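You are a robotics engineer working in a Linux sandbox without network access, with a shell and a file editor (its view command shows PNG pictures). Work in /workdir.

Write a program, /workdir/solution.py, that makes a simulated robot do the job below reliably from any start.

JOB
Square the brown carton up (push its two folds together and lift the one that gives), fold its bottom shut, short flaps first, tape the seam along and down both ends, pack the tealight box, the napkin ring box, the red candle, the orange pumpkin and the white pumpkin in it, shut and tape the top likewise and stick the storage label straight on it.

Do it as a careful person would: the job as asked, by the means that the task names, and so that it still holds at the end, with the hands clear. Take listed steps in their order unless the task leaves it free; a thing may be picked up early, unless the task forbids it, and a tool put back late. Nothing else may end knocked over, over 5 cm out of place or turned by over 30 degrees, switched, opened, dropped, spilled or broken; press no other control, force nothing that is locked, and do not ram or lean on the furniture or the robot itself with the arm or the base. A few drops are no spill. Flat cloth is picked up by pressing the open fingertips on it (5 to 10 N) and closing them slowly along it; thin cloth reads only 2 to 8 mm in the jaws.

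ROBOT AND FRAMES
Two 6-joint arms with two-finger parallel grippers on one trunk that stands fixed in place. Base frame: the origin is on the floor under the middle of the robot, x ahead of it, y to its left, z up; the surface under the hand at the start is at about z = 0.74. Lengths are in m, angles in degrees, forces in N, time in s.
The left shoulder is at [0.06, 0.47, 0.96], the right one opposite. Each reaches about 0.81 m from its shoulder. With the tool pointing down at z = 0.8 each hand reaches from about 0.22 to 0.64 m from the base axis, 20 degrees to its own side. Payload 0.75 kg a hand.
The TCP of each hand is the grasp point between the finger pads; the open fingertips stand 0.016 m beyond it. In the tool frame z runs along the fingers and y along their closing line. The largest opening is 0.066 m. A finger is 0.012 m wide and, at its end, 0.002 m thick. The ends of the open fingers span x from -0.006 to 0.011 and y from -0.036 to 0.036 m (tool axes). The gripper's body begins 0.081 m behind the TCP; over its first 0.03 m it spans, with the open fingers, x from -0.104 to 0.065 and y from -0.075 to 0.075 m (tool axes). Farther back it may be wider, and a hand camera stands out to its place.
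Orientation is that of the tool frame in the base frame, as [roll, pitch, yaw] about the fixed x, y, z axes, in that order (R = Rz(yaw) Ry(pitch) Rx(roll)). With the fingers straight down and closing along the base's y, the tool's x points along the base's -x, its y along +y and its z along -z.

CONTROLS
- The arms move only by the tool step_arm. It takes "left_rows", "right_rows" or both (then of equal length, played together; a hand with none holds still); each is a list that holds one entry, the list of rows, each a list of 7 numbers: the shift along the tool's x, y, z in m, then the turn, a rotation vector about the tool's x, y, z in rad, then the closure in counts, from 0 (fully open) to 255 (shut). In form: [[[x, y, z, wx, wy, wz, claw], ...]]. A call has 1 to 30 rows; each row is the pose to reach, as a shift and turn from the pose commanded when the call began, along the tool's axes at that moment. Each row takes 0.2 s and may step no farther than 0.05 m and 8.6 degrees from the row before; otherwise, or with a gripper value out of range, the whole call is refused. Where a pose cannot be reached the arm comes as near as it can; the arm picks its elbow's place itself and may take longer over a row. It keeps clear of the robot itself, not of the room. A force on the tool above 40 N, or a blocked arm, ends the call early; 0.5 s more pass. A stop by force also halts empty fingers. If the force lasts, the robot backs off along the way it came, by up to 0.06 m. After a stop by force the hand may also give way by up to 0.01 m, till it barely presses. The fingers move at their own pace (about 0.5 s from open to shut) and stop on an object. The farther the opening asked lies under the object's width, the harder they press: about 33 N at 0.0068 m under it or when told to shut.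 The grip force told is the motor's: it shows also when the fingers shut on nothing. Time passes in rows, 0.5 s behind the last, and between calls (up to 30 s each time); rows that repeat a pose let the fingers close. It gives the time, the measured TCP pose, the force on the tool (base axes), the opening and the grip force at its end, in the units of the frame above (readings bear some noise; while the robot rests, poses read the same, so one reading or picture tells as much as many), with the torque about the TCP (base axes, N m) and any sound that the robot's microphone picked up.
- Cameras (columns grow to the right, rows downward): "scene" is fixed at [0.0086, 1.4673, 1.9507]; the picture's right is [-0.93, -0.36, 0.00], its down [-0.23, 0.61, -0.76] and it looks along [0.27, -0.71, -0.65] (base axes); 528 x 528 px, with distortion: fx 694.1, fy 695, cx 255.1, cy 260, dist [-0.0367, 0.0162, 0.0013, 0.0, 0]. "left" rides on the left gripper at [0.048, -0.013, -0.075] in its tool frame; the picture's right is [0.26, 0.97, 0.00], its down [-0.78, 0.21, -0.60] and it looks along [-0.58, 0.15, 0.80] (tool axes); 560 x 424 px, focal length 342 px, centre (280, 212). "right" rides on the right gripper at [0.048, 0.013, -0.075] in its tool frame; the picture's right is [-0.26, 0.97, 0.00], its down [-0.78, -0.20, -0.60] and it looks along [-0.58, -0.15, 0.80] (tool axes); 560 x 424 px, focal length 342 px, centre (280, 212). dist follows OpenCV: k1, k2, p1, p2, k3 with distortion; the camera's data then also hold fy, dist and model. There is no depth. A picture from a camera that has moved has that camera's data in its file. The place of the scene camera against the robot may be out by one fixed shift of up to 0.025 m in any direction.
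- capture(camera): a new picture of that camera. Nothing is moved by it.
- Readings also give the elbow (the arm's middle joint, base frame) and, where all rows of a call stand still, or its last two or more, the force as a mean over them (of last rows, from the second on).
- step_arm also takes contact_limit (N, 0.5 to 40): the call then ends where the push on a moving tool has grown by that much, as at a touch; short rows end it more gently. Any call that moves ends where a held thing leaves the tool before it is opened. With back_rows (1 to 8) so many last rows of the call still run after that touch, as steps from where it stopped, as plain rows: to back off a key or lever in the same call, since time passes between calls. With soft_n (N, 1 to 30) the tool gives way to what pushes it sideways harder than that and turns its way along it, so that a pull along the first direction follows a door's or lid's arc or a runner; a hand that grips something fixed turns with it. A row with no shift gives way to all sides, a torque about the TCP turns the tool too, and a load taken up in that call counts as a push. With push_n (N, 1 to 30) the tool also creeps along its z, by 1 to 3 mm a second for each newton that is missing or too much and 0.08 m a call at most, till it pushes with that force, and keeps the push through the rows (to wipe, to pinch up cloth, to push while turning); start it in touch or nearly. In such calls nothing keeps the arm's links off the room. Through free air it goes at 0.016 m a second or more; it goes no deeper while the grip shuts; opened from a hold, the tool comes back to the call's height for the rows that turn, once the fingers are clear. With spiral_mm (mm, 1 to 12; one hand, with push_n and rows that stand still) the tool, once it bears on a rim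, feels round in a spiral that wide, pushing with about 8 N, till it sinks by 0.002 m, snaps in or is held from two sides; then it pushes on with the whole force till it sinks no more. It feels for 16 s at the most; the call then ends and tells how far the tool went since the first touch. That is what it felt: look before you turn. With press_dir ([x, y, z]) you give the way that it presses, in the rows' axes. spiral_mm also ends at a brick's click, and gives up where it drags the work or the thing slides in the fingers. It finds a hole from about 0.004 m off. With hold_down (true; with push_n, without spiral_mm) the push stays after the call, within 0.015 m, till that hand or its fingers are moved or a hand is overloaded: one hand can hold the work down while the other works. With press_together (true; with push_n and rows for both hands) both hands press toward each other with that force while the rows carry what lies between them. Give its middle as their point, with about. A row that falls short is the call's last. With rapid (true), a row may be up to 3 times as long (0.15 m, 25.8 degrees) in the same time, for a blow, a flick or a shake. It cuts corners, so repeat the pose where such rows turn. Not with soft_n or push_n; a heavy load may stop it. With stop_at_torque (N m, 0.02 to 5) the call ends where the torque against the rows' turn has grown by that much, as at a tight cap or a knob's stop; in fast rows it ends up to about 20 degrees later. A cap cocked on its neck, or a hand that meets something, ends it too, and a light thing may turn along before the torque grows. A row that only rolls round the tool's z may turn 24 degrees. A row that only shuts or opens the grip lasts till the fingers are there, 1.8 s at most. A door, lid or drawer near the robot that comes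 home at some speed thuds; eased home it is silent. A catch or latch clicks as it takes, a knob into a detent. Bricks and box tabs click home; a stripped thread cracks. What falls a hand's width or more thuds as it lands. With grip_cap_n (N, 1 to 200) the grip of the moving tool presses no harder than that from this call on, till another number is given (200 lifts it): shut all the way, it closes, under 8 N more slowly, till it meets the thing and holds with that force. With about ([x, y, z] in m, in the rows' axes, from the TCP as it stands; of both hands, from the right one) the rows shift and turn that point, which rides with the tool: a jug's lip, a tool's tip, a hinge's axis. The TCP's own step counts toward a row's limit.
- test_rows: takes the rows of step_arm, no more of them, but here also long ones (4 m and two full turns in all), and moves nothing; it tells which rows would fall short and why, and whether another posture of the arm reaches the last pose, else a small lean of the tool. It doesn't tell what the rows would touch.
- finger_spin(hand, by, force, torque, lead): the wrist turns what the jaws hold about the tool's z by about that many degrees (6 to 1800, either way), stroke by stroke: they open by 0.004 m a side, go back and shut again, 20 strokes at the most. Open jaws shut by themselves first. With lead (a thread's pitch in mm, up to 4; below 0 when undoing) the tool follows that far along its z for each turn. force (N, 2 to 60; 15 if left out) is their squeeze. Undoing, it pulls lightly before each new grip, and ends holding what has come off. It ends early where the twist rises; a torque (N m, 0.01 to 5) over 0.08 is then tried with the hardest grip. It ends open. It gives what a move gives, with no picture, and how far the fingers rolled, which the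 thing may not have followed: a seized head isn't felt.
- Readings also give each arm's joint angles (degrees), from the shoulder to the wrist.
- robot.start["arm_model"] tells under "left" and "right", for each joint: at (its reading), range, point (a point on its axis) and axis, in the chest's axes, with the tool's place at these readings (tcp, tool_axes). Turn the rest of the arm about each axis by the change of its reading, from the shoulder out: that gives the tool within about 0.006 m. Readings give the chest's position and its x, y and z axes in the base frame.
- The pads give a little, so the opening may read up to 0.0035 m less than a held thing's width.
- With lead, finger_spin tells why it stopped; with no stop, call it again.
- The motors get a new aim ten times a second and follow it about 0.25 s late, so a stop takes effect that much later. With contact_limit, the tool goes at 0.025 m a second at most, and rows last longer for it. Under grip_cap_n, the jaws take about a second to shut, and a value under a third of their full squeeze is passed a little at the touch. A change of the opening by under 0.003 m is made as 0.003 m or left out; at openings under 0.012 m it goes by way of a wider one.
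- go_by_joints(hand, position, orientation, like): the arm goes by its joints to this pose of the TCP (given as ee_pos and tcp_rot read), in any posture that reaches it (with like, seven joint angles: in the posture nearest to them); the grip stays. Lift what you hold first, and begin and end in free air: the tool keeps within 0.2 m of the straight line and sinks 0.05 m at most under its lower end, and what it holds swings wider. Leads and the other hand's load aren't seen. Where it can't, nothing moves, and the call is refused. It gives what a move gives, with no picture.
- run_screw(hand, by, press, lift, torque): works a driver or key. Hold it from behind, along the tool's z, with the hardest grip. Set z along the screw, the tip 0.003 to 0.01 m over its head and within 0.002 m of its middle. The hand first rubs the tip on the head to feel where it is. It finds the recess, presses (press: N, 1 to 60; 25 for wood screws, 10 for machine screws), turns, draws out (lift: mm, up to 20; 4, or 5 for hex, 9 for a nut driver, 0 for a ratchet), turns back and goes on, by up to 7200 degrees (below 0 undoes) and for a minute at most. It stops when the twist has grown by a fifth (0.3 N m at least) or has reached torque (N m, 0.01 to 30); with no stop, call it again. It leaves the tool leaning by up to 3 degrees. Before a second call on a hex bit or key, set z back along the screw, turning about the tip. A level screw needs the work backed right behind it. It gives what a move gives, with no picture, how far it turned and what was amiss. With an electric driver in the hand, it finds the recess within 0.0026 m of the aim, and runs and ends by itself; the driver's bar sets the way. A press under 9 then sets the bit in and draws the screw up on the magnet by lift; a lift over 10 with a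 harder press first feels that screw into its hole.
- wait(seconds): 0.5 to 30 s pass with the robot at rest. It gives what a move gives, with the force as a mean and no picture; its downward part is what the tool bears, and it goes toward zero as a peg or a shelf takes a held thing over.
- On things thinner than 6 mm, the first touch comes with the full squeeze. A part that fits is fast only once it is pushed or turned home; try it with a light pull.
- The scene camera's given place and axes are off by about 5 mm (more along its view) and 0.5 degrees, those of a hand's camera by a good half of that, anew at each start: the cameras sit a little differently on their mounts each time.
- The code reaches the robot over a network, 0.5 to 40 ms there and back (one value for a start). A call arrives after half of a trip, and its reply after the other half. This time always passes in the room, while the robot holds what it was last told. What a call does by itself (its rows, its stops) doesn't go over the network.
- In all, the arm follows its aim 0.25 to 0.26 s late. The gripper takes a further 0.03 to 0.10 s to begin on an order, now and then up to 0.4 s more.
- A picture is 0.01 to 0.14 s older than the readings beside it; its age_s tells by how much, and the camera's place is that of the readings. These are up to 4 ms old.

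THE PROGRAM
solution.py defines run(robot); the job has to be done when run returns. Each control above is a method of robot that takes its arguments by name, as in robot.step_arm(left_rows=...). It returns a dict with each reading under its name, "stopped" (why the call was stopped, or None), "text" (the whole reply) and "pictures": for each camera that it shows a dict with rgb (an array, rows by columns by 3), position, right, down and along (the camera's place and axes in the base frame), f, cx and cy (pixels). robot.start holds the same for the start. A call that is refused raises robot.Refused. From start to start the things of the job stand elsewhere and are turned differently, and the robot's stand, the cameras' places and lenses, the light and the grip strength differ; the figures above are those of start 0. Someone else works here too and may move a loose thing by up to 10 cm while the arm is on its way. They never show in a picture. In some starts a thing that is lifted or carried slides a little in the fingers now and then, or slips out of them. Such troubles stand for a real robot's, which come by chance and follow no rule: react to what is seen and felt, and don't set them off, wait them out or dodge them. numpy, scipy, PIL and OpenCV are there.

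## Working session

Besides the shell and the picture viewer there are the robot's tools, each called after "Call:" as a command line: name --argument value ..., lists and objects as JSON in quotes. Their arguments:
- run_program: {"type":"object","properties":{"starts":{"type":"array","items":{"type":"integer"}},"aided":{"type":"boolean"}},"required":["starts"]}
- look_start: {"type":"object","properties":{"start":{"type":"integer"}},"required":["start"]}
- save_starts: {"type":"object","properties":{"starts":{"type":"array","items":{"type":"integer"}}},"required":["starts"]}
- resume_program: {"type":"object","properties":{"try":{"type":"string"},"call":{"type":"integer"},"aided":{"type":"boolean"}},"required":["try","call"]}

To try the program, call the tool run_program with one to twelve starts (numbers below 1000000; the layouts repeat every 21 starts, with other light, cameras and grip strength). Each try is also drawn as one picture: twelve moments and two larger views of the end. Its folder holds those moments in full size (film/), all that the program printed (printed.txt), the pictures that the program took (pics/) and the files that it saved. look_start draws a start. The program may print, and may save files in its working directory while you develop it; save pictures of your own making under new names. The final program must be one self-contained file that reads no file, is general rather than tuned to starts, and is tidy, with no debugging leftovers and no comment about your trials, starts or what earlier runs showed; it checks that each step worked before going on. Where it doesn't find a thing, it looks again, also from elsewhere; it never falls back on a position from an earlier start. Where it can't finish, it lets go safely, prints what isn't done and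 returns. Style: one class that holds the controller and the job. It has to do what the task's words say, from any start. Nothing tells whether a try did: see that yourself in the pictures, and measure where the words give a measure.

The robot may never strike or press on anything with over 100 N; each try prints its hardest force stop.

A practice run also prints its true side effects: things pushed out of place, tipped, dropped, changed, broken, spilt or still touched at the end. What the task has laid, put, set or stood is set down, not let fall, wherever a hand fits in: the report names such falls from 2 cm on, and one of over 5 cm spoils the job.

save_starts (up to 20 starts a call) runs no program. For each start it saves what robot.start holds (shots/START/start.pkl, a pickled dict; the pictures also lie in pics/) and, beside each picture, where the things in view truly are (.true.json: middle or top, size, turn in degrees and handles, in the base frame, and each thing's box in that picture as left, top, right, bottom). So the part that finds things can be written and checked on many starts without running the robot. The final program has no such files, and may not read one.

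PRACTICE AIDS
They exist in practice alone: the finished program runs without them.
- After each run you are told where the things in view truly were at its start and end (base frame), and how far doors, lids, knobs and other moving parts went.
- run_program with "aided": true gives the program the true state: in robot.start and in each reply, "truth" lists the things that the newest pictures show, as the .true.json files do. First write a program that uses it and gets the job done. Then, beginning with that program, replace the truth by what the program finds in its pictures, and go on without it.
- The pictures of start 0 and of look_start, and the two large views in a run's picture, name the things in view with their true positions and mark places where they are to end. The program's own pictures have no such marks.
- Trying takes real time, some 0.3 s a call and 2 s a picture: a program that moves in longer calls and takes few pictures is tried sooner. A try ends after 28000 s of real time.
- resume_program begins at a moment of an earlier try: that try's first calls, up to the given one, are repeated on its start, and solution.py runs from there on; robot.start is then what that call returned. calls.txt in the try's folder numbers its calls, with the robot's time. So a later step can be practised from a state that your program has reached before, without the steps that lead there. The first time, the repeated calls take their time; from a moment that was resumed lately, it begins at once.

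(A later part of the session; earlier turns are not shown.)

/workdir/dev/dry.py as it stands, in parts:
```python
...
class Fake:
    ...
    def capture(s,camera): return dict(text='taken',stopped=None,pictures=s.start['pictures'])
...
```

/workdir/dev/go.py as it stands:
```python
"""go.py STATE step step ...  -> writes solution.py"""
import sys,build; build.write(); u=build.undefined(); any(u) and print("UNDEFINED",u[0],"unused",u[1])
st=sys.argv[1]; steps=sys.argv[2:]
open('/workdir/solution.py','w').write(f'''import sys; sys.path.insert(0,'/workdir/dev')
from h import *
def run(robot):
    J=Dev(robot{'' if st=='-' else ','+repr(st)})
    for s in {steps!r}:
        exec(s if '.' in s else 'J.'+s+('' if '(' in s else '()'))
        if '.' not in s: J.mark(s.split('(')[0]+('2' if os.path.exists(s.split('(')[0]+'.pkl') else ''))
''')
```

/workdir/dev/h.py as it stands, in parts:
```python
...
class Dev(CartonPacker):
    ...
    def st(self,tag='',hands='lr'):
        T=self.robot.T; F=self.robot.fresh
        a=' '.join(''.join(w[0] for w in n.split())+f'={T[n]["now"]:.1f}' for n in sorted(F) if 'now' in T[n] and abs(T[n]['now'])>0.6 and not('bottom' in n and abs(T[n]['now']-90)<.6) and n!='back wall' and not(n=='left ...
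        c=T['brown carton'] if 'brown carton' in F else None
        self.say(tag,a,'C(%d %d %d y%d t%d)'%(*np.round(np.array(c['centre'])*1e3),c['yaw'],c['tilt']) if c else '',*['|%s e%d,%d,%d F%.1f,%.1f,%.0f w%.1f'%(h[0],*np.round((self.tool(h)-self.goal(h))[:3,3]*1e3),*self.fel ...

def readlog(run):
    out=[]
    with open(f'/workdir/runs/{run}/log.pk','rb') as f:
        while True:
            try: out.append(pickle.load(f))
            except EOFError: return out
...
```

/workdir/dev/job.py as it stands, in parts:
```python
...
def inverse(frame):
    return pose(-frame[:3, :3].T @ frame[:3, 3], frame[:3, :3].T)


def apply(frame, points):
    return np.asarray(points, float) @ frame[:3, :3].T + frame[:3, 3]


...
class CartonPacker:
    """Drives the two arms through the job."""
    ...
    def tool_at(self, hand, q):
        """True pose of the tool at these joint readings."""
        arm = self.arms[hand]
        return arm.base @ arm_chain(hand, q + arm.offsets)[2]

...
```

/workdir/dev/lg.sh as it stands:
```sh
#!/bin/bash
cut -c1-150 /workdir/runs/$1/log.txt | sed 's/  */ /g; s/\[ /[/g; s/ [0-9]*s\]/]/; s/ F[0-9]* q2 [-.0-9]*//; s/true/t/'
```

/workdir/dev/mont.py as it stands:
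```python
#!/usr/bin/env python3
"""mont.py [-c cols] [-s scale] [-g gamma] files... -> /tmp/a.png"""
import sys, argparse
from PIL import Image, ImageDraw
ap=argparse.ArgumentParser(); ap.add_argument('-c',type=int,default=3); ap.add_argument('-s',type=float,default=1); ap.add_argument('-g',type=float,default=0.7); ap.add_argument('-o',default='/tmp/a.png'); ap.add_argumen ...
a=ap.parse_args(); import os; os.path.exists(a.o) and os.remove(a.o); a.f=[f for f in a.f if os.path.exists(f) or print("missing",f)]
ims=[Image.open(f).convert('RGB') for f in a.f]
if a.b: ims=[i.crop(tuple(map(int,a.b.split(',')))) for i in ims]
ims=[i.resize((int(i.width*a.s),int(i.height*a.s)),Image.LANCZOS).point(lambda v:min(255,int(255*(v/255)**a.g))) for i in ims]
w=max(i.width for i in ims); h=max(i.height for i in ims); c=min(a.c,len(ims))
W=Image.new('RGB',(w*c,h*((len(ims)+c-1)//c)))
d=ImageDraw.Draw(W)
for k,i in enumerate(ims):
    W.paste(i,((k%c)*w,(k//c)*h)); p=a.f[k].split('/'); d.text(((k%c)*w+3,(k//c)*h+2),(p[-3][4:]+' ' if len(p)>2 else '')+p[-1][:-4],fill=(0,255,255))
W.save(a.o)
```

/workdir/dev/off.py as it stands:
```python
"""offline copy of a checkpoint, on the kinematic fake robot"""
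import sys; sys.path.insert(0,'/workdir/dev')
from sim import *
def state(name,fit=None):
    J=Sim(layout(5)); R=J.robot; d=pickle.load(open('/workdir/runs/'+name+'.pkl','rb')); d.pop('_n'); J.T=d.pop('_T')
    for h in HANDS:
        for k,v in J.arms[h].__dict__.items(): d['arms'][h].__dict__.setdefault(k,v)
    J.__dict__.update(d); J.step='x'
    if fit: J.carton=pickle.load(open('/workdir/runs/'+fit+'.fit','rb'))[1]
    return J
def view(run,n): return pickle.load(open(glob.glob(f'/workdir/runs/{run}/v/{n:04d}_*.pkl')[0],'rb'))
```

```bash
cd /workdir/dev; ./lg.sh 095_start15 | sed -n '/STEP fold_long_flaps$/,/STEP seal/p' | grep -v -e MARK -e "work place"  | sed 's/ w[0-9.]*//g; s/ [fb]tf=[-0-9.]*//g; s/F[-0-9.]*,[-0-9.]*,/F/g; s/ t90//' | cut -c1-120 | head -64; grep "out of reach" ../runs/095_start19/log.txt | grep '!!' | cut -c1-420; ./lg.sh 095_start10 | grep -B6 -A9 "TROUBLE 1 " | cut -c1-110
```

```text
[139] STEP fold_long_flaps
[139] plan rightedge [0] 50
[141] check ('right',) q0.61 [1. 1. -1.]
[141] plan left press ['left', 0, -15] 50
[149] long 0 5.0 lbf=98.2 rbf=104.7 rw=88.8 C(314 -107 889 y-55) |l e-1,1,-3 F3 |r e2,0,-1 F8
[150] long 15 5.0 bbf=6.7 lbf=98.4 rbf=105.2 rw=88.9 C(315 -107 889 y-54 t89) |l e7,9,0 F3 |r e1,0,-1 F7
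[151] long 30 5.0 bbf=20.9 lbf=98.5 rbf=104.9 rw=88.9 C(316 -108 888 y-54 t89) |l e8,7,3 F8 |r e2,-1,-1 F7
[152] long 45 5.6 bbf=41.9 lbf=98.8 rbf=105.6 rw=89.0 C(315 -107 889 y-54 t89) |l e0,1,0 F6 |r e1,0,-1 F8
[154] long 56 5.3 bbf=53.9 lbf=86.0 rbf=88.9 rw=87.7 C(315 -113 904 y-56) |l e0,1,0 F1 |r e0,1,-1 F3
[155] long 67 5.3 bbf=67.5 lbf=87.6 rbf=89.2 rw=87.7 C(312 -109 906 y-56) |l e-3,2,-3 F1 |r e0,1,-1 F3
[156] long 78 4.6 bbf=78.4 lbf=88.6 rw=87.7 C(311 -108 906 y-56) |l e-3,0,-3 F1 |r e0,1,-1 F3
[157] long 89 7.0 rw=87.8 C(309 -103 908 y-56) |l e-3,2,-5 F3 |r e0,1,-1 F3
[157] plan right press ['right', 2, 0] 50
[160] long 0 5.0 rw=87.8 C(309 -103 908 y-56) |l e-3,2,-5 F3 |r e1,0,-6 F3
[161] long 15 5.0 rw=87.8 C(309 -103 908 y-56) |l e-3,2,-5 F3 |r e1,-1,-6 F-0
[162] long 30 5.0 rw=87.8 C(309 -103 908 y-56) |l e-3,2,-5 F3 |r e2,0,-6 F0
[163] long 36 4.0 rw=87.9 C(309 -103 908 y-56) |l e-3,2,-5 F3 |r e2,0,-5 F-0
[166] long 45 4.0 bbf=52.5 lbf=85.8 rbf=88.9 rw=87.7 C(243 -62 877 y-89 t88) |l e-1,1,-1 F2 |r e1,1,-5 F0
[167] long 56 4.0 bbf=52.5 lbf=85.8 rbf=88.9 rw=87.7 C(243 -62 877 y-89 t88) |l e-1,1,-1 F2 |r e2,-1,-6 F-1
[168] long 67 4.0 bbf=52.5 lbf=85.8 rbf=88.9 rw=87.7 C(243 -62 877 y-89 t88) |l e-1,1,-1 F2 |r e2,1,-6 F-1
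[169] long 78 4.0 bbf=52.5 lbf=85.8 rbf=88.9 rw=87.7 C(243 -62 877 y-89 t88) |l e-1,1,-1 F2 |r e1,0,-6 F1
[170] long 89 7.0 bbf=52.5 lbf=85.8 rbf=88.9 rw=87.7 C(243 -62 877 y-89 t88) |l e-1,1,-1 F2 |r e2,0,-11 F2
[179] carton q0.46 err [11. -2. -0.] y-0.2 skew -3.0 [56. 86. 20. 87.]
[179] bbf=52.5 lbf=85.8 rbf=88.9 rw=87.7 C(243 -62 877 y-89 t88)
[179] TROUBLE 1 fold_long_flaps the long flaps do not stay folded @ fold_long_flaps:1679
[186] plan rightedge [0] 50
[189] check ('right',) q0.67 [-1. 4. 3.]
[189] plan left press ['left', 0, 0] 50
[197] long 56 4.0 bbf=58.8 lbf=86.6 ltf=1.0 rbf=89.0 rw=87.7 C(248 -61 877 y-90 t89) |l e-1,-1,-4 F2 |r e0,1,0 F-5
[198] long 67 4.0 bbf=69.6 lbf=87.8 ltf=1.0 rbf=89.2 rw=87.7 C(248 -61 877 y-89 t89) |l e0,1,-5 F2 |r e0,1,0 F-5
[199] long 78 4.0 bbf=80.5 lbf=88.8 ltf=1.0 lw=87.7 C(248 -61 877 y-89 t89) |l e0,0,-5 F1 |r e0,1,0 F-5
[200] long 89 7.0 ltf=1.4 lw=87.8 C(248 -61 877 y-89 t89) |l e1,1,-2 F1 |r e0,1,0 F-5
[200] plan right press ['right', 2, 0] 50
[203] long 15 5.0 ltf=1.4 rw=87.8 C(248 -61 877 y-89 t89) |l e1,1,-3 F1 |r e1,-2,-8 F2
[204] long 30 5.0 ltf=1.4 rw=87.8 C(248 -61 877 y-89 t89) |l e1,1,-3 F1 |r e0,-1,-6 F1
[205] long 36 4.0 ltf=1.4 rw=87.8 C(248 -61 877 y-89 t89) |l e1,1,-3 F1 |r e1,-1,-4 F-0
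[208] long 45 4.0 bbf=52.8 lbf=85.9 rbf=88.9 rtf=0.7 rw=87.7 C(249 -60 877 y-90 t89) |l e0,0,-1 F-2 |r e1,-1,-4 F-1
[209] long 56 4.0 bbf=52.8 lbf=85.9 rbf=88.9 rtf=0.7 rw=87.7 C(249 -60 877 y-90 t89) |l e0,0,-1 F-2 |r e0,-2,-5 F-0
[210] long 67 4.0 bbf=52.8 lbf=85.9 rbf=88.9 rtf=0.7 rw=87.7 C(249 -60 877 y-90 t89) |l e0,0,-1 F-2 |r e-1,-1,-4 F-1
[211] long 78 4.0 bbf=52.8 lbf=85.9 rbf=88.9 rtf=0.7 rw=87.7 C(249 -60 877 y-90 t89) |l e0,0,-1 F-2 |r e1,-1,-4 F-1
[212] long 89 7.0 bbf=52.8 lbf=85.9 rbf=88.9 rw=87.7 C(249 -60 877 y-90 t89) |l e0,0,-1 F-2 |r e0,-3,-6 F1
[221] carton q0.53 err [10. -1. -0.] y0.2 skew -2.9 [55. 85. -1. 89.]
[221] bbf=52.6 lbf=85.8 ltf=1.4 rbf=88.9 rw=87.7 C(250 -60 877 y-90 t89)
[221] TROUBLE 2 fold_long_flaps the long flaps do not stay folded @ fold_long_flaps:1679
[228] plan rightedge [0] 50
[232] check ('right',) q0.69 [1. 1. 3.]
[232] plan left press ['left', 0, 0] 50
[240] long 56 4.0 bbf=59.1 lbf=86.6 rbf=89.0 rw=87.7 C(252 -60 877 y-91 t89) |l e-2,0,-5 F1 |r e-1,-1,-3 F-6
[241] long 67 4.0 bbf=70.7 lbf=87.9 rbf=89.3 rw=87.7 C(253 -60 877 y-91 t89) |l e-1,0,-7 F2 |r e-1,-1,-3 F-6
[242] long 78 4.0 bbf=80.8 lbf=88.9 lw=87.7 C(253 -60 877 y-91 t89) |l e1,0,-5 F-1 |r e-1,-1,-3 F-6
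[243] long 89 7.0 ltf=0.7 lw=87.8 C(252 -60 877 y-91 t89) |l e1,1,-3 F5 |r e-1,-1,-3 F-6
[243] plan right press ['right', 2, 0] 50
[249] long 0 5.0 ltf=0.7 rw=87.8 C(252 -60 877 y-91 t89) |l e1,1,-3 F5 |r e1,-1,-3 F1
[250] long 15 5.0 fbf=10.9 ltf=0.8 rw=87.7 C(252 -60 877 y-91 t89) |l e1,1,-3 F5 |r e0,0,-1 F2
[251] long 30 5.0 fbf=26.6 ltf=0.8 rw=87.7 C(253 -60 877 y-91 t89) |l e1,1,-3 F5 |r e2,0,1 F3
[252] long 36 5.1 fbf=33.5 ltf=0.8 rw=87.7 C(253 -60 877 y-91 t89) |l e1,1,-3 F5 |r e3,0,0 F2
[255] long 45 5.2 bbf=53.4 fbf=42.7 rw=87.7 C(253 -60 877 y-91 t89) |l e-1,1,-2 F-2 |r e5,0,1 F2
[256] long 56 5.5 bbf=53.2 fbf=54.9 lbf=88.9 rbf=88.9 rw=87.7 C(252 -60 877 y-91 t88) |l e-1,1,-2 F-2 |r e6,-1,1 F4
[257] long 67 5.6 bbf=53.2 fbf=67.8 lbf=89.2 rbf=88.9 rw=87.7 C(251 -60 877 y-91 t88) |l e-1,1,-2 F-2 |r e6,-1,-1 F2
[258] long 78 5.5 bbf=57.8 fbf=75.6 rbf=89.0 rw=87.7 C(256 -60 877 y-90 t89) |l e-1,1,-2 F-2 |r e7,0,4 F4
[259] long 89 9.2 bbf=72.6 rw=87.7 C(261 -59 877 y-90 t89) |l e-1,1,-2 F-2 |r e1,0,-1 F6
[268] carton q0.51 err [10. -0. 0.] y0.8 skew -3.3 [55. 88. 53. 89.]
[268] bbf=53.3 fbf=53.2 lbf=88.9 ltf=1.0 rbf=88.9 rw=87.8 C(262 -60 877 y-90 t89)
[269] STEP seal
[425] !! step_arm None ["right hand out of reach, approached as far as the arm can: row 11 (row 11: the arm can't take that pose from this posture; short by 0.013 m and 8.0 degrees)"]
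[869] !! step_arm None ["right hand out of reach, approached as far as the arm can: row 7 (row 7: the arm can't take that pose from this posture; short by 0.022 m and 7.0 degrees)"]
[512] MARK pack_white
[512] STEP fold_short_flaps2
[518] carton q0.55 err [-5. 4. 1.] y0.3 skew 0.2 [1. -0. -1. -2.]
[518] ltf=-1.5 rtf=-1.1 rw=89.5 C(438 16 797 y-52 t90)
[518] work place 0.365 -0.055 35.0 0.0017 ft
[518] gain folding 0.0023
[518] TROUBLE 1 fold_short_flaps2 the left hand has no reach for its fold @ fold_short_flaps:1607 begin:830 pl
[520] MARK trouble1
[531] carton q0.57 err [-5. 4. 1.] y0.1 skew 0.8 [0. -1. -1. -2.]
[531] ltf=-1.5 rtf=-1.1 rw=89.5 C(438 16 797 y-52 t90)
[531] work place 0.365 -0.055 35.0 0.0017 ft
[531] gain folding 0.0028
[531] plan left fold ['left', 76] 50
[533] plan right fold ['right', 82] 50
[538] check ('left', 'right') q0.64 [-1. -1. 1.]
[541] short -2 ltf=-1.3 rtf=-0.8 rw=89.5 C(438 16 797 y-52 t90) |l e-1,-1,1 F-7.1,10.8,5 w63.9 |r e0,0,0 F-0.7
```

```bash
cd /workdir/dev; grep -e '^\[13[0-9] ' -e '^\[15[024] ' -e '^\[157 ' -e '^\[166 ' -e '^\[179 ' ../runs/095_start15/log.txt | cut -d'|' -f1 | cut -c1-170; R=../runs/095_start15/v; python mont.py -c 3 -s 0.8 $R/0141_right.jpg $R/0176_fit.jpg $R/0179_fit.jpg $R/0180_scene_trouble.jpg; ls $R | grep -e ^017 | grep jpg
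```

```text
[130 194s] short 121 lbf=122.1 rbf=125.1 rw=89.0 C(313 -106 881 y-54 t90) 
[138 212s] carton q0.49 err [13. -2.  1.] y-0.4 skew -1.1 [ 1. 75. -0. 77.]
[138 212s]  lbf=75.3 rbf=75.9 rw=89.0 C(313 -106 881 y-54 t90)
[139 214s] MARK fold_short_flaps
[139 214s] STEP fold_long_flaps
[139 214s] plan right wedge [0] 50
[150 230s] long 15 5.0 bbf=6.7 btf=0.8 lbf=98.4 rbf=105.2 rw=88.9 C(315 -107 889 y-54 t89) 
[152 232s] long 45 5.6 bbf=41.9 btf=0.7 lbf=98.8 rbf=105.6 rw=89.0 C(315 -107 889 y-54 t89) 
[154 236s] long 56 5.3 bbf=53.9 lbf=86.0 rbf=88.9 rw=87.7 C(315 -113 904 y-56 t90) 
[157 239s] long 89 7.0 rw=87.8 C(309 -103 908 y-56 t90) 
[157 239s] plan right press ['right', 2, 0] 50
[166 253s] long 45 4.0 bbf=52.5 lbf=85.8 rbf=88.9 rw=87.7 C(243 -62 877 y-89 t88) 
[179 284s] carton q0.46 err [11. -2. -0.] y-0.2 skew -3.0 [56. 86. 20. 87.]
[179 284s]  bbf=52.5 lbf=85.8 rbf=88.9 rw=87.7 C(243 -62 877 y-89 t88)
[179 284s] TROUBLE 1 fold_long_flaps the long flaps do not stay folded @ fold_long_flaps:1679
0176_fit.jpg
0176_left.jpg
0179_fit.jpg
0179_right.jpg
```

View /tmp/a.png

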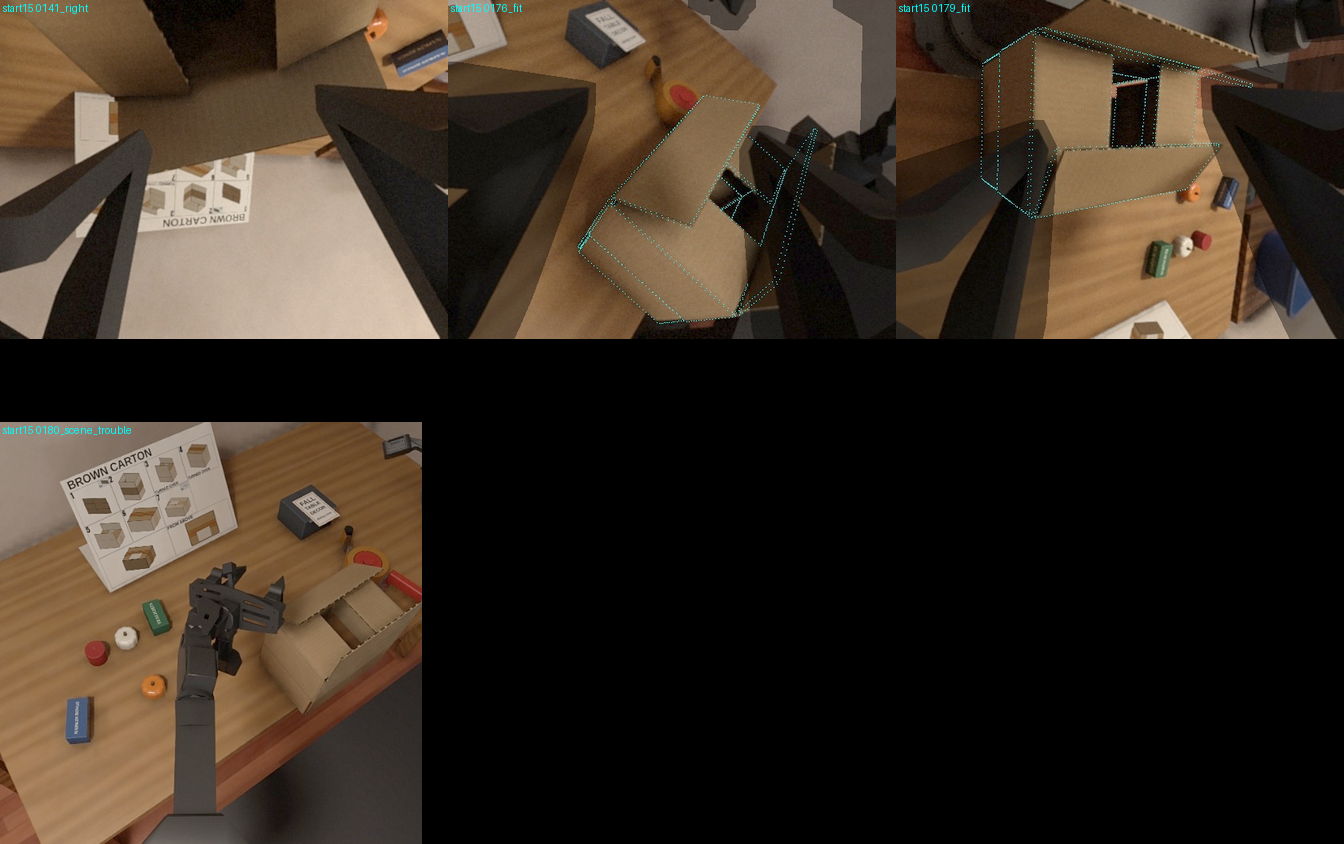

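```bash
cd /workdir/dev; for d in $(ls -dv ../runs/09[0-5]_start* ../runs/08[0-9]_start*); do l=$(sed -n '/STEP fold_long_flaps$/,/STEP seal/p' $d/log.txt 2>/dev/null| grep -e "\] long" -e "plan left" | head -18 | sed -E "s/.*plan left press ..left., (.*)\] .*/<\1>/; s/.*C\([0-9]* [-0-9]* ([0-9]*) .*/\1/; s/^\[.*/-/" | tr '\n' ' '); [ -n "$l" ] && echo "$(basename $d) $l $(sed -n '/STEP fold_long_flaps$/,/STEP seal/p' $d/log.txt | grep -m1 'long 0' | grep -o 'lbf.*rbf=[0-9.]*')"; done
```

```text
086_start0 <0, -15> 881 882 881 881 883 883 883 883 883 881 881 881 881 881 881 881 881  lbf=94.5 rbf=93.1
086_start1 <0, -15> 882 882 882 881 883 884 884 884 883 882 881 881 881 881 881 881 881  lbf=96.8 rbf=94.2
086_start4 <0, -15> 881 881 881 881 883 883 883 884 882 881 881 881 881 881 881 881 881  lbf=94.9 rbf=96.3
087_start2 <0, -15> 881 882 882 882 882 882 882 881 881 881 881 881 881 881 881 881 881  lbf=97.1 rbf=97.2
087_start3 <0, -15> 882 881 881 881 882 882 882 882 882 881 881 881 881 881 881 881 881  lbf=97.9 rbf=99.3
087_start4 <0, -15> 881 881 881 882 882 882 882 882 882 881 881 881 881 881 881 881 881  lbf=95.2 rbf=96.7
087_start16 <0, 15> 881 881 881 881 881 882 882 882 882 881 881 881 881 881 881 881 881  lbf=92.7 rbf=99.1
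095_start7 <0, -15> 882 882 881 882 882 882 883 883 883 882 881 881 881 881 881 881 881  lbf=99.6 rbf=95.1
095_start9 <0, -15> 881 881 881 881 882 882 882 882 882 881 881 881 881 881 881 881 881  lbf=96.8 rbf=98.2
095_start10 <0, -15> 881 881 881 881 882 882 882 882 882 881 881 881 881 881 881 881 881  lbf=99.7 rbf=93.3
095_start11 <0, -15> 882 881 881 882 883 883 883 883 882 881 881 881 881 881 881 881 881  lbf=99.2 rbf=99.5
095_start12 <0, -15> 881 882 881 881 882 882 882 883 882 881 881 881 881 881 881 881 881  lbf=95.7 rbf=95.6
095_start13 <0, -15> 881 882 881 882 882 882 882 882 882 881 881 881 881 881 881 881 881  lbf=96.0 rbf=98.9
095_start15 <0, -15> 889 889 888 889 904 906 906 908 908 908 908 908 877 877 877 877 877  lbf=98.2 rbf=104.7
095_start17 <0, -15> 881 882 881 881 881 882 882 882 882 881 881 881 881 881 881 881 881  lbf=93.5 rbf=94.4
095_start18 <0, -15> 881 881 881 881 882 882 882 882 882 881 881 881 881 881 881 881 881  lbf=96.4 rbf=96.7
095_start19 <0, -15> 881 882 881 882 882 882 882 883 882 882 881 881 881 881 881 881 881  lbf=98.3 rbf=95.5
095_start20 <0, -15> 881 882 881 882 883 883 883 883 882 881 881 881 881 881 881 881 881  lbf=97.6 rbf=96.9
--
38:- DESIGN 2: gun may touch right fold (8,16,4) -> drag flat carton first if no clearance. Square lying (014) then clamp end walls (jaws along tube axis, +.02 toward bottom, big mount up, lean 35->-10), turn +90 about y, stand. C_x>=edge+.10, dist_left(C)<=.635, psi 30 (45 if far left; then mirrored wedge). Tape: left straddle, then left on far flap (x=+.06) leaning to +x. Gun in-hand pose by lef
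39-- perception written in 30_see.py (tint, spot, fit_thing, fit_carton, spot_flat_carton, find_table_edge): ~1-2mm on surveys. Fitted gun frame = truth handle pt -6mm x; roller (.243,-.032); grasp x=.0615.
40-- pack design: lateral lean 22 deg, x=+-.037 (rail centred), vertical descent, rounds y=.048,-.008,-.064; listed order. Stopped moves raise Unfinished; per-step retry wrapper.
41-- src/15_plan.py (room, margin, travel, best, go), 40_carton.py (square/stand/flip/flaps), 50_tape.py, 60_pack.py, 70_label.py, 90_job.py
--
54:- run 052: finger back does NOT slide on flap corner (drags carton); flap needs only ~5N down; horizontal hand compliance 3 mm/N. checkpoint 052_start13/fold_short_flaps call 124. dev/off.py state(name) = offline copy of checkpoint
55-- run 053: long flaps WORK (rest 52/53). checkpoint 053_start13/fold_long_flaps call 162
56-- gun grasp flipped (small camera toward head; big mount UP when hanging) to avoid q4/q6=180 barrier; grasp on q5<0 branch with 3-9deg roll; rolled lift-off
57-- run 054: gun fetch + in-hand fit OK (checkpoint 054_start13/fetch_gun call 174), but roller y off by 9mm (depth) -> touch wall; no rip at z<=-2 (cells end ~55mm down); rolling UP wall under load pries jaws -> stamp on walls
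--
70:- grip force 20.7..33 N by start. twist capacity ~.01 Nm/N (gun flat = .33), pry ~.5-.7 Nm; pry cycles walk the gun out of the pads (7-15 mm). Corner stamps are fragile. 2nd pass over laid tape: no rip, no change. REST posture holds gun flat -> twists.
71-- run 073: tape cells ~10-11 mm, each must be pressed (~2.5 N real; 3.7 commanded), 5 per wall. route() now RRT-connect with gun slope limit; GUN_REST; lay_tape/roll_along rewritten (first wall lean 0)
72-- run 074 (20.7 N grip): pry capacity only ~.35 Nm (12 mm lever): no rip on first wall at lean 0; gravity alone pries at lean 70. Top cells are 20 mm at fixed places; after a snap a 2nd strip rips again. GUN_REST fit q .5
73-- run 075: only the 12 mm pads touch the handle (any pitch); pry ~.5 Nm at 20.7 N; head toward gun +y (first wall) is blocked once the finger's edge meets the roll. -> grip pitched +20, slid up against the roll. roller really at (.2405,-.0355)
```

```bash
cd /workdir/dev; grep -e calibration ../runs/095_start*/log.txt | cut -c9-; cat > x_t.py <<'EOF'
from off import *
J=state('095_start15/fold_short_flaps'); L=readlog('095_start15'); B=J.carton.frame
for r in L:
    if 141<=r['left'][0]<=155:
        o=[r['left'][0]]
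        for h in HANDS:
            n,t,sent,read,goal,push,F,M,w=r[h]; o+=[h[0],(apply(inverse(B)@J.tool_at(h,read),TIP*Z)*1e3).round(),(apply(inverse(B)@J.tool_at(h,goal),TIP*Z)*1e3).round(),(F@B[:3,:3]).round()]
        print(*o)
EOF
python x_t.py | sed 's/\.//g; s/  */ /g'
cat > /workdir/solution.py <<'EOF'
import cv2
def run(robot):
    for c in ('scene','left','right'):
        r=robot.capture(camera=c); cv2.imwrite(c+'.jpg',r['pictures'][c]['rgb'][...,::-1])
        if c=='scene': print([(t['name'][13:],t['centre']) for t in r['truth'] if 'wall' in t['name']])
EOF
```

```text
095_start10/log.txt:[38 34s] calibration 1420 1075 0.2791 160
095_start11/log.txt:[38 35s] calibration 1876 1530 0.1788 145
095_start12/log.txt:[38 35s] calibration 1141 854 0.2477 161
095_start13/log.txt:[38 35s] calibration 1722 1329 0.2309 136
095_start14/log.txt:[38 35s] calibration 1501 1194 0.2198 186
095_start15/log.txt:[38 36s] calibration 1922 1475 0.2614 350
095_start17/log.txt:[38 35s] calibration 1549 1155 0.2841 196
095_start18/log.txt:[38 34s] calibration 1479 1150 0.2212 118
095_start19/log.txt:[38 36s] calibration 1048 797 0.2387 128
095_start20/log.txt:[38 35s] calibration 1299 967 0.317 222
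095_start7/log.txt:[38 35s] calibration 1636 1312 0.2213 323
095_start9/log.txt:[38 35s] calibration 1662 1300 0.2314 254
142 l [ 80 83 188] [ 79 84 188] [ 1 -6 -1] r [-30 1 177] [-30 0 177] [7 2 2]
143 l [ 81 83 156] [ 79 84 156] [-1 -0 3] r [-30 1 177] [-30 0 177] [6 2 1]
144 l [ 80 84 154] [ 79 84 156] [ 2 -5 -2] r [-30 1 177] [-30 0 177] [6 2 1]
145 l [ 79 84 157] [ 79 84 156] [ 2 -4 -0] r [-30 1 177] [-30 0 177] [6 2 2]
146 l [ 79 84 157] [ 79 84 156] [ 1 -5 -1] r [ 3 -1 83] [ 2 -0 82] [-7 -2 -2]
147 l [ 79 84 157] [ 79 84 156] [ 2 -5 -1] r [ 3 -1 83] [ 2 -0 82] [-5 -1 -1]
148 l [ 79 84 157] [ 79 84 156] [ 2 -6 -2] r [ 3 -1 38] [ 2 0 37] [1 0 1]
149 l [ 80 85 146] [ 80 84 148] [-1 -0 6] r [ 3 -1 36] [ 2 0 37] [2 0 2]
150 l [ 69 87 145] [ 58 84 146] [ 3 -4 2] r [ 3 -1 36] [ 2 0 37] [ 0 -1 1]
151 l [ 49 85 140] [ 38 84 137] [ 3 1 10] r [ 3 -2 36] [ 2 0 37] [-3 -1 0]
152 l [ 21 85 124] [ 20 84 123] [ 0 -0 8] r [ 3 -1 36] [ 2 0 37] [-2 -1 1]
153 l [ 21 85 122] [ 20 84 123] [0 0 8] r [-29 1 176] [-30 0 177] [7 2 2]
154 l [ 10 85 110] [ 9 84 111] [ 0 -0 7] r [-29 0 176] [-30 0 177] [7 2 2]
155 l [-0 87 93] [ 2 84 96] [-1 -1 7] r [-29 0 176] [-30 0 177] [8 3 1]
```

Call:
resume_program --try "095_start15" --call 149 --aided true

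```text
start 15: the program ran to its end; ended at 228 s after 3 calls; force stops 0; side effects: decor carton back bottom is still touched; decor carton left bottom is still touched; decor carton right bottom is still touched; picture: runs/096_start15/film.png
truly, at the start (base frame, m): brown carton middle [0.45, 0.085, 0.742], turned -90.0 degrees; tealight box middle [0.649, 0.204, 0.758], turned -11.0 degrees; brown carton inside top [0.4, 0.085, 0.828], turned -90.0 degrees; napkin ring box middle [0.511, 0.484, 0.76], turned -28.0 degrees; red candle middle [0.639, 0.375, 0.761], turned 73.0 degrees; orange pumpkin middle [0.489, 0.307, 0.762], turned -167.0 degrees; white pumpkin middle [0.638, 0.295, 0.762], turned 14.0 degrees; storage label middle [0.675, -0.34, 0.815], turned -90.0 degrees; brown carton back bottom flap middle [0.351, -0.085, 0.752], turned to 0.0 degrees (shut 90.0, open 0.0); brown carton front bottom flap middle [0.351, 0.085, 0.742], turned to 0.0 degrees (shut 90.0, open 0.0); brown carton left bottom flap middle [0.355, 0.12, 0.749], turned to 0.0 degrees (shut 90.0, open 0.0); brown carton back wall middle [0.45, -0.085, 0.752], turned to 178.0 degrees (shut 90.0, open 0.0); brown carton left wall middle [0.45, 0.12, 0.749], turned to 2.0 degrees (shut 90.0, open 0.0); brown carton back top flap middle [0.549, -0.085, 0.752], turned to 0.0 degrees (shut 90.0, open 0.0); brown carton front top flap middle [0.549, 0.085, 0.742], turned to 0.0 degrees (shut 90.0, open 0.0); brown carton left top flap middle [0.545, 0.12, 0.749], turned to 0.0 degrees (shut 90.0, open 0.0)
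truly, at the end (base frame, m): brown carton middle [0.314, -0.107, 0.889], turned -55.0 degrees; tealight box middle [0.649, 0.204, 0.758], turned -11.0 degrees; brown carton inside top [0.383, -0.053, 0.939], turned -55.0 degrees; napkin ring box middle [0.511, 0.484, 0.76], turned -28.0 degrees; red candle middle [0.639, 0.375, 0.761], turned 73.0 degrees; orange pumpkin middle [0.489, 0.307, 0.762], turned -167.0 degrees; white pumpkin middle [0.638, 0.295, 0.762], turned 14.0 degrees; storage label middle [0.675, -0.34, 0.815], turned -90.0 degrees; brown carton right bottom flap middle [0.431, -0.12, 0.937], turned to 104.6 degrees (shut 90.0, open 0.0); brown carton left bottom flap middle [0.338, 0.009, 0.929], turned to 98.2 degrees (shut 90.0, open 0.0); brown carton back wall middle [0.458, -0.009, 0.89], turned to 91.2 degrees (shut 90.0, open 0.0); brown carton back bottom flap middle [0.453, -0.003, 0.989], turned to -0.1 degrees (shut 90.0, open 0.0); brown carton front bottom flap middle [0.31, -0.1, 0.988], turned to 0.1 degrees (shut 90.0, open 0.0); brown carton right wall middle [0.457, -0.157, 0.899], turned to 88.8 degrees (shut 90.0, open 0.0); brown carton left wall middle [0.316, 0.042, 0.88], turned to 88.8 degrees (shut 90.0, open 0.0); brown carton back top flap middle [0.462, -0.015, 0.792], turned to 0.9 degrees (shut 90.0, open 0.0)
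truly, parts that move: brown carton back bottom flap turns from 90 (shut) to 0 (open) degrees: 0 at the start, -0.1 to 0.2 on the way, -0.1 at the end; brown carton front bottom flap turns from 90 (shut) to 0 (open) degrees: 0 at the start, 0 to 0.3 on the way, 0.1 at the end; brown carton left bottom flap turns from 90 (shut) to 0 (open) degrees: 0 at the start, 0 to 125.2 on the way, 98.2 at the end; brown carton back wall turns from 90 (shut) to 0 (open) degrees: 178 at the start, 45 to 178 on the way, 91.2 at the end; brown carton left wall turns from 90 (shut) to 0 (open) degrees: 2 at the start, 2 to 135 on the way, 88.8 at the end; brown carton back top flap turns from 90 (shut) to 0 (open) degrees: 0 at the start, 0 to 0.9 on the way, 0.9 at the end; brown carton front top flap turns from 90 (shut) to 0 (open) degrees: 0 at the start, 0 to 1.3 on the way, 0.2 at the end; brown carton left top flap turns from 90 (shut) to 0 (open) degrees: 0 at the start, 0 to 0 on the way, -0 at the end
[('back wall', [0.458, -0.009, 0.89]), ('left wall', [0.316, 0.042, 0.88])]
```

```bash
cd /workdir/dev; R=../runs/096_start15; python mont.py -c 3 -s 0.9 $R/scene.jpg $R/left.jpg $R/right.jpg
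```

```text
(no output)
```

View /tmp/a.png

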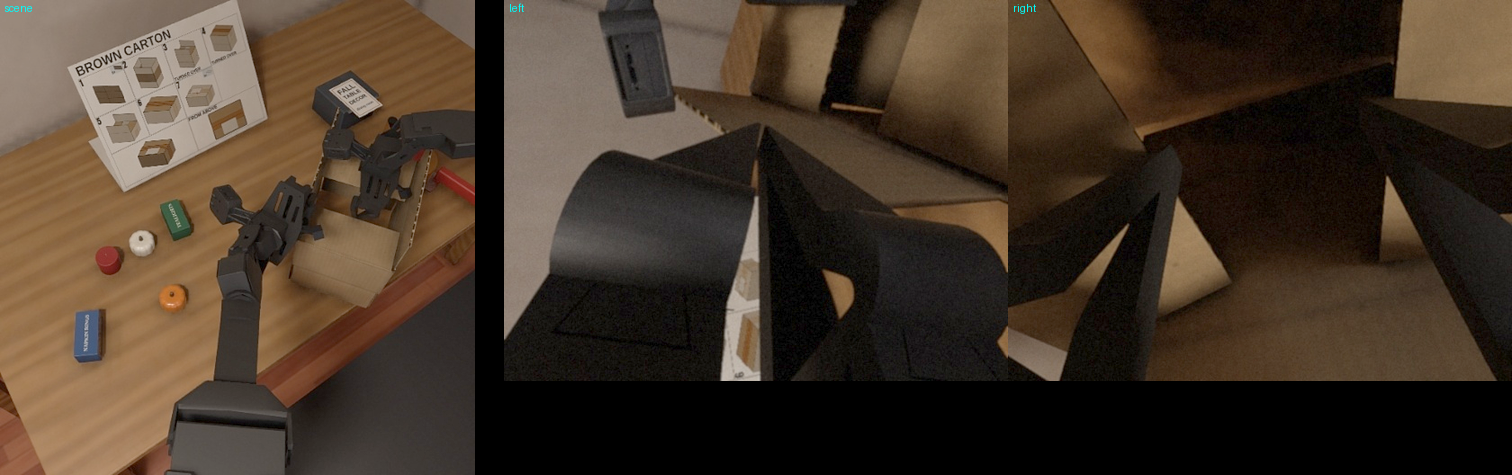

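```bash
cd /workdir/dev; cat >> h.py <<'EOF'

def trace(J,chunk=3,stop=None):
    """split every move into short calls and log the carton after each"""
    P=CartonPacker.play
    def play(s,tracks,pushes=None,*a,**k):
        n=max(map(len,tracks.values()))
        if pushes or n>16: P(s,tracks,pushes,*a,**k); s.st('t')
        else:
            for i in range(0,n,chunk): P(s,{h:t[min(i,len(t)-1):i+chunk] for h,t in tracks.items()},None,*a,**k); s.st('t')
        if stop and stop(s): raise SystemExit
    Dev.play=play
EOF
python go.py 095_start15/fold_short_flaps 'trace(J,2,lambda s:s.carton.upper[0]>60)' 'J.fold_long_flaps()'
```

```text
(no output)
```

Call:
resume_program --try "095_start15" --call 139 --aided true

```text
start 15: the program ran to its end; ended at 250 s after 36 calls; force stops 0; side effects: decor carton back bottom is still touched; picture: runs/097_start15/film.png
truly, at the start (base frame, m): brown carton middle [0.45, 0.085, 0.742], turned -90.0 degrees; tealight box middle [0.649, 0.204, 0.758], turned -11.0 degrees; brown carton inside top [0.4, 0.085, 0.828], turned -90.0 degrees; napkin ring box middle [0.511, 0.484, 0.76], turned -28.0 degrees; red candle middle [0.639, 0.375, 0.761], turned 73.0 degrees; orange pumpkin middle [0.489, 0.307, 0.762], turned -167.0 degrees; white pumpkin middle [0.638, 0.295, 0.762], turned 14.0 degrees; storage label middle [0.675, -0.34, 0.815], turned -90.0 degrees; brown carton back bottom flap middle [0.351, -0.085, 0.752], turned to 0.0 degrees (shut 90.0, open 0.0); brown carton front bottom flap middle [0.351, 0.085, 0.742], turned to 0.0 degrees (shut 90.0, open 0.0); brown carton left bottom flap middle [0.355, 0.12, 0.749], turned to 0.0 degrees (shut 90.0, open 0.0); brown carton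 back wall middle [0.45, -0.085, 0.752], turned to 178.0 degrees (shut 90.0, open 0.0); brown carton left wall middle [0.45, 0.12, 0.749], turned to 2.0 degrees (shut 90.0, open 0.0); brown carton back top flap middle [0.549, -0.085, 0.752], turned to 0.0 degrees (shut 90.0, open 0.0); brown carton front top flap middle [0.549, 0.085, 0.742], turned to 0.0 degrees (shut 90.0, open 0.0); brown carton left top flap middle [0.545, 0.12, 0.749], turned to 0.0 degrees (shut 90.0, open 0.0)
truly, at the end (base frame, m): brown carton middle [0.312, -0.106, 0.894], turned -55.0 degrees; tealight box middle [0.649, 0.204, 0.758], turned -11.0 degrees; brown carton inside top [0.379, -0.051, 0.944], turned -55.0 degrees; napkin ring box middle [0.511, 0.484, 0.76], turned -28.0 degrees; red candle middle [0.639, 0.375, 0.761], turned 73.0 degrees; orange pumpkin middle [0.489, 0.307, 0.762], turned -167.0 degrees; white pumpkin middle [0.638, 0.295, 0.762], turned 14.0 degrees; storage label middle [0.675, -0.34, 0.815], turned -90.0 degrees; brown carton left bottom flap middle [0.334, 0.011, 0.936], turned to 88.8 degrees (shut 90.0, open 0.0); brown carton left wall middle [0.316, 0.041, 0.878], turned to 88.7 degrees (shut 90.0, open 0.0); brown carton front bottom flap middle [0.303, -0.095, 0.992], turned to 0.1 degrees (shut 90.0, open 0.0); brown carton back bottom flap middle [0.416, -0.027, 0.96], turned to 78.5 degrees (shut 90.0, open 0.0); brown carton right bottom flap middle [0.425, -0.115, 0.958], turned to 89.3 degrees (shut 90.0, open 0.0); brown carton back wall middle [0.457, -0.01, 0.897], turned to 91.3 degrees (shut 90.0, open 0.0); brown carton left top flap middle [0.324, 0.031, 0.784], turned to -0.0 degrees (shut 90.0, open 0.0); brown carton right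 wall middle [0.453, -0.157, 0.913], turned to 88.7 degrees (shut 90.0, open 0.0)
truly, parts that move: brown carton back bottom flap turns from 90 (shut) to 0 (open) degrees: 0 at the start, 0 to 78.5 on the way, 78.5 at the end; brown carton front bottom flap turns from 90 (shut) to 0 (open) degrees: 0 at the start, 0 to 0.3 on the way, 0.1 at the end; brown carton left bottom flap turns from 90 (shut) to 0 (open) degrees: 0 at the start, 0 to 125.2 on the way, 88.8 at the end; brown carton back wall turns from 90 (shut) to 0 (open) degrees: 178 at the start, 45 to 178 on the way, 91.3 at the end; brown carton left wall turns from 90 (shut) to 0 (open) degrees: 2 at the start, 2 to 135 on the way, 88.7 at the end; brown carton back top flap turns from 90 (shut) to 0 (open) degrees: 0 at the start, 0 to 1 on the way, 1 at the end; brown carton front top flap turns from 90 (shut) to 0 (open) degrees: 0 at the start, 0 to 1.3 on the way, 0.3 at the end; brown carton left top flap turns from 90 (shut) to 0 (open) degrees: 0 at the start, 0 to 0 on the way, -0 at the end
resumed 139 213.7 213.7
```

```bash
cd /workdir/dev; ./lg.sh 097_start15 | sed 's/ w[0-9][0-9.]*//g; s/ [fb]tf=[-0-9.]*//g; s/ rw=[0-9.]*//' | cut -c1-110 | grep -v long
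```

```text
[139] plan right wedge [0] 50
[140] t lbf=75.3 lw=89.0 C(313 -106 881 y-54 t90) |l e2,-1,0 F2.8,-2.6,-7 |r e0,0,1 F0.3,-0.4,12
[141] t lbf=75.3 lw=89.0 C(313 -106 881 y-54 t90) |l e2,-1,0 F2.8,-2.6,-7 |r e0,1,1 F-1.5,-1.2,6
[142] t lbf=75.3 lw=89.0 C(313 -106 881 y-54 t90) |l e2,-1,0 F2.8,-2.6,-7 |r e1,0,0 F-1.2,-1.6,4
[143] t lbf=75.3 lw=89.0 C(313 -106 881 y-54 t90) |l e2,-1,0 F2.8,-2.6,-7 |r e0,1,1 F-0.6,-0.8,-0
[144] t lbf=75.3 lw=89.0 C(313 -106 881 y-54 t90) |l e2,-1,0 F2.8,-2.6,-7 |r e0,0,2 F0.4,0.2,-6
[145] t lbf=75.3 lw=89.0 C(313 -106 881 y-54 t90) |l e2,-1,0 F2.8,-2.6,-7 |r e-1,1,2 F-0.6,-0.6,-4
[146] t lbf=75.3 lw=89.0 C(313 -106 881 y-54 t90) |l e2,-1,0 F2.8,-2.6,-7 |r e0,1,-1 F0.4,0.7,-1
[147] check ('right',) q0.62 [1. 2. -1.]
[147] plan left press ['left', 0, -15] 50
[148] t lbf=75.3 rbf=75.9 C(313 -106 881 y-54 t90) |l e2,-1,-1 F0.4,-0.3,-1 |r e0,1,-1 F0.5,0.8,-2
[149] t lbf=75.3 rbf=75.9 C(313 -106 881 y-54 t90) |l e2,1,-2 F0.8,-1.0,-6 |r e0,1,-1 F0.5,0.8,-2
[150] t lbf=75.3 rbf=75.9 C(313 -106 881 y-54 t90) |l e1,0,-1 F-1.5,2.1,1 |r e0,1,-1 F0.5,0.8,-2
[151] t lbf=75.3 rbf=75.9 C(313 -106 881 y-54 t90) |l e0,0,-1 F-0.3,0.3,-0 |r e0,1,-1 F0.5,0.8,-2
[152] t lbf=75.3 rbf=75.9 C(313 -106 881 y-54 t90) |l e0,0,-1 F-0.6,0.7,-3 |r e0,1,-1 F0.5,0.8,-2
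[153] t lbf=75.3 rbf=75.9 C(313 -106 881 y-54 t90) |l e1,0,-2 F-0.5,0.8,5 |r e0,1,-1 F0.5,0.8,-2
[154] t lbf=75.3 rbf=75.9 C(313 -106 881 y-54 t90) |l e1,0,1 F-5.3,7.0,-5 |r e0,1,-1 F0.5,0.8,-2
[155] t lbf=75.3 rbf=75.9 C(313 -106 881 y-54 t90) |l e-1,0,1 F-5.3,6.2,-6 |r e0,1,-1 F0.5,0.8,-2
[156] t lbf=75.3 rbf=75.9 C(313 -106 881 y-54 t90) |l e1,1,1 F-1.0,1.1,-3 |r e0,1,-1 F0.5,0.8,-2
[157] t lbf=75.3 rbf=75.9 C(313 -106 881 y-54 t90) |l e1,1,0 F2.1,-2.6,-2 |r e2,0,0 F-0.1,-0.1,3
[158] t lbf=75.3 rbf=75.9 C(313 -106 881 y-54 t90) |l e1,1,0 F2.1,-2.6,-2 |r e1,0,0 F0.2,0.5,1
[159] t lbf=75.3 rbf=75.9 C(313 -106 881 y-54 t90) |l e1,1,0 F2.1,-2.6,-2 |r e0,0,-1 F0.6,1.2,-1
[160] t lbf=75.3 rbf=75.9 C(313 -106 881 y-54 t90) |l e1,1,0 F2.1,-2.6,-2 |r e1,-1,0 F0.4,0.7,-0
[161] t lbf=75.3 rbf=76.4 C(313 -106 881 y-54 t90) |l e1,1,0 F2.1,-2.6,-2 |r e1,0,1 F-2.0,-2.0,11
[162] t lbf=81.0 rbf=83.6 C(313 -105 881 y-54 t90) |l e1,1,0 F2.1,-2.6,-2 |r e1,1,5 F-1.8,-1.9,12
[163] t lbf=96.1 rbf=99.7 C(313 -106 884 y-54 t90) |l e1,1,0 F2.1,-2.6,-2 |r e0,0,-1 F-0.9,-0.7,6
[164] t lbf=98.4 rbf=104.6 C(313 -106 888 y-55 t90) |l e0,1,-3 F-4.2,4.8,-0 |r e1,0,-2 F-1.0,-0.9,6
[165] t bbf=6.9 lbf=98.5 rbf=104.9 C(314 -107 888 y-54 t89) |l e8,8,-1 F-16.9,24.1,0 |r e1,0,-2 F-0.8,-0.7,6
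[166] t bbf=22.2 lbf=98.5 rbf=104.6 C(315 -108 887 y-54 t89) |l e7,5,3 F-1.9,5.2,7 |r e1,-1,-2 F-0.5,-0.7,5
[167] t bbf=44.1 lbf=98.7 rbf=105.1 C(314 -107 888 y-54 t89) |l e0,-1,-2 F-5.5,8.3,6 |r e1,0,-2 F-0.6,-0.5,5
[168] t bbf=45.8 lbf=85.7 rbf=92.1 C(314 -110 892 y-55 t89) |l e-2,-2,-3 F-3.2,4.0,4 |r e-1,0,-8 F0.8,1.2,-9
[169] t bbf=46.0 lbf=85.8 rbf=88.1 C(314 -110 892 y-55 t89) |l e-2,-2,-4 F-2.2,2.5,4 |r e0,0,-1 F-0.9,-1.0,1
[170] t bbf=46.0 lbf=85.8 rbf=88.1 C(314 -110 892 y-55 t89) |l e-2,-2,-4 F-2.2,2.5,4 |r e1,0,-2 F0.7,0.7,-4
[171] t bbf=46.0 lbf=85.8 rbf=88.1 C(314 -110 892 y-55 t89) |l e-2,-2,-4 F-1.7,1.7,4 |r e1,2,-2 F0.4,0.3,-4
[172] t bbf=46.1 lbf=85.8 rbf=88.1 C(314 -110 892 y-55 t89) |l e-2,-2,-4 F-1.7,1.7,4 |r e2,1,-1 F0.2,-0.2,-2
[173] t bbf=55.7 lbf=86.9 rbf=88.5 C(314 -109 892 y-55 t89) |l e0,-1,-2 F-15.4,24.8,8 |r e2,1,-2 F0.9,0.7,-3
[174] t bbf=67.9 lbf=88.0 rbf=89.0 C(313 -107 893 y-55 t89) |l e-2,-1,-3 F-12.5,20.5,7 |r e2,1,-2 F0.9,0.7,-3
[175] t bbf=78.4 lbf=88.8 rbf=89.3 C(312 -106 894 y-55 t89) |l e-2,0,-3 F5.2,-9.7,-2 |r e2,1,-2 F0.9,0.7,-3
```

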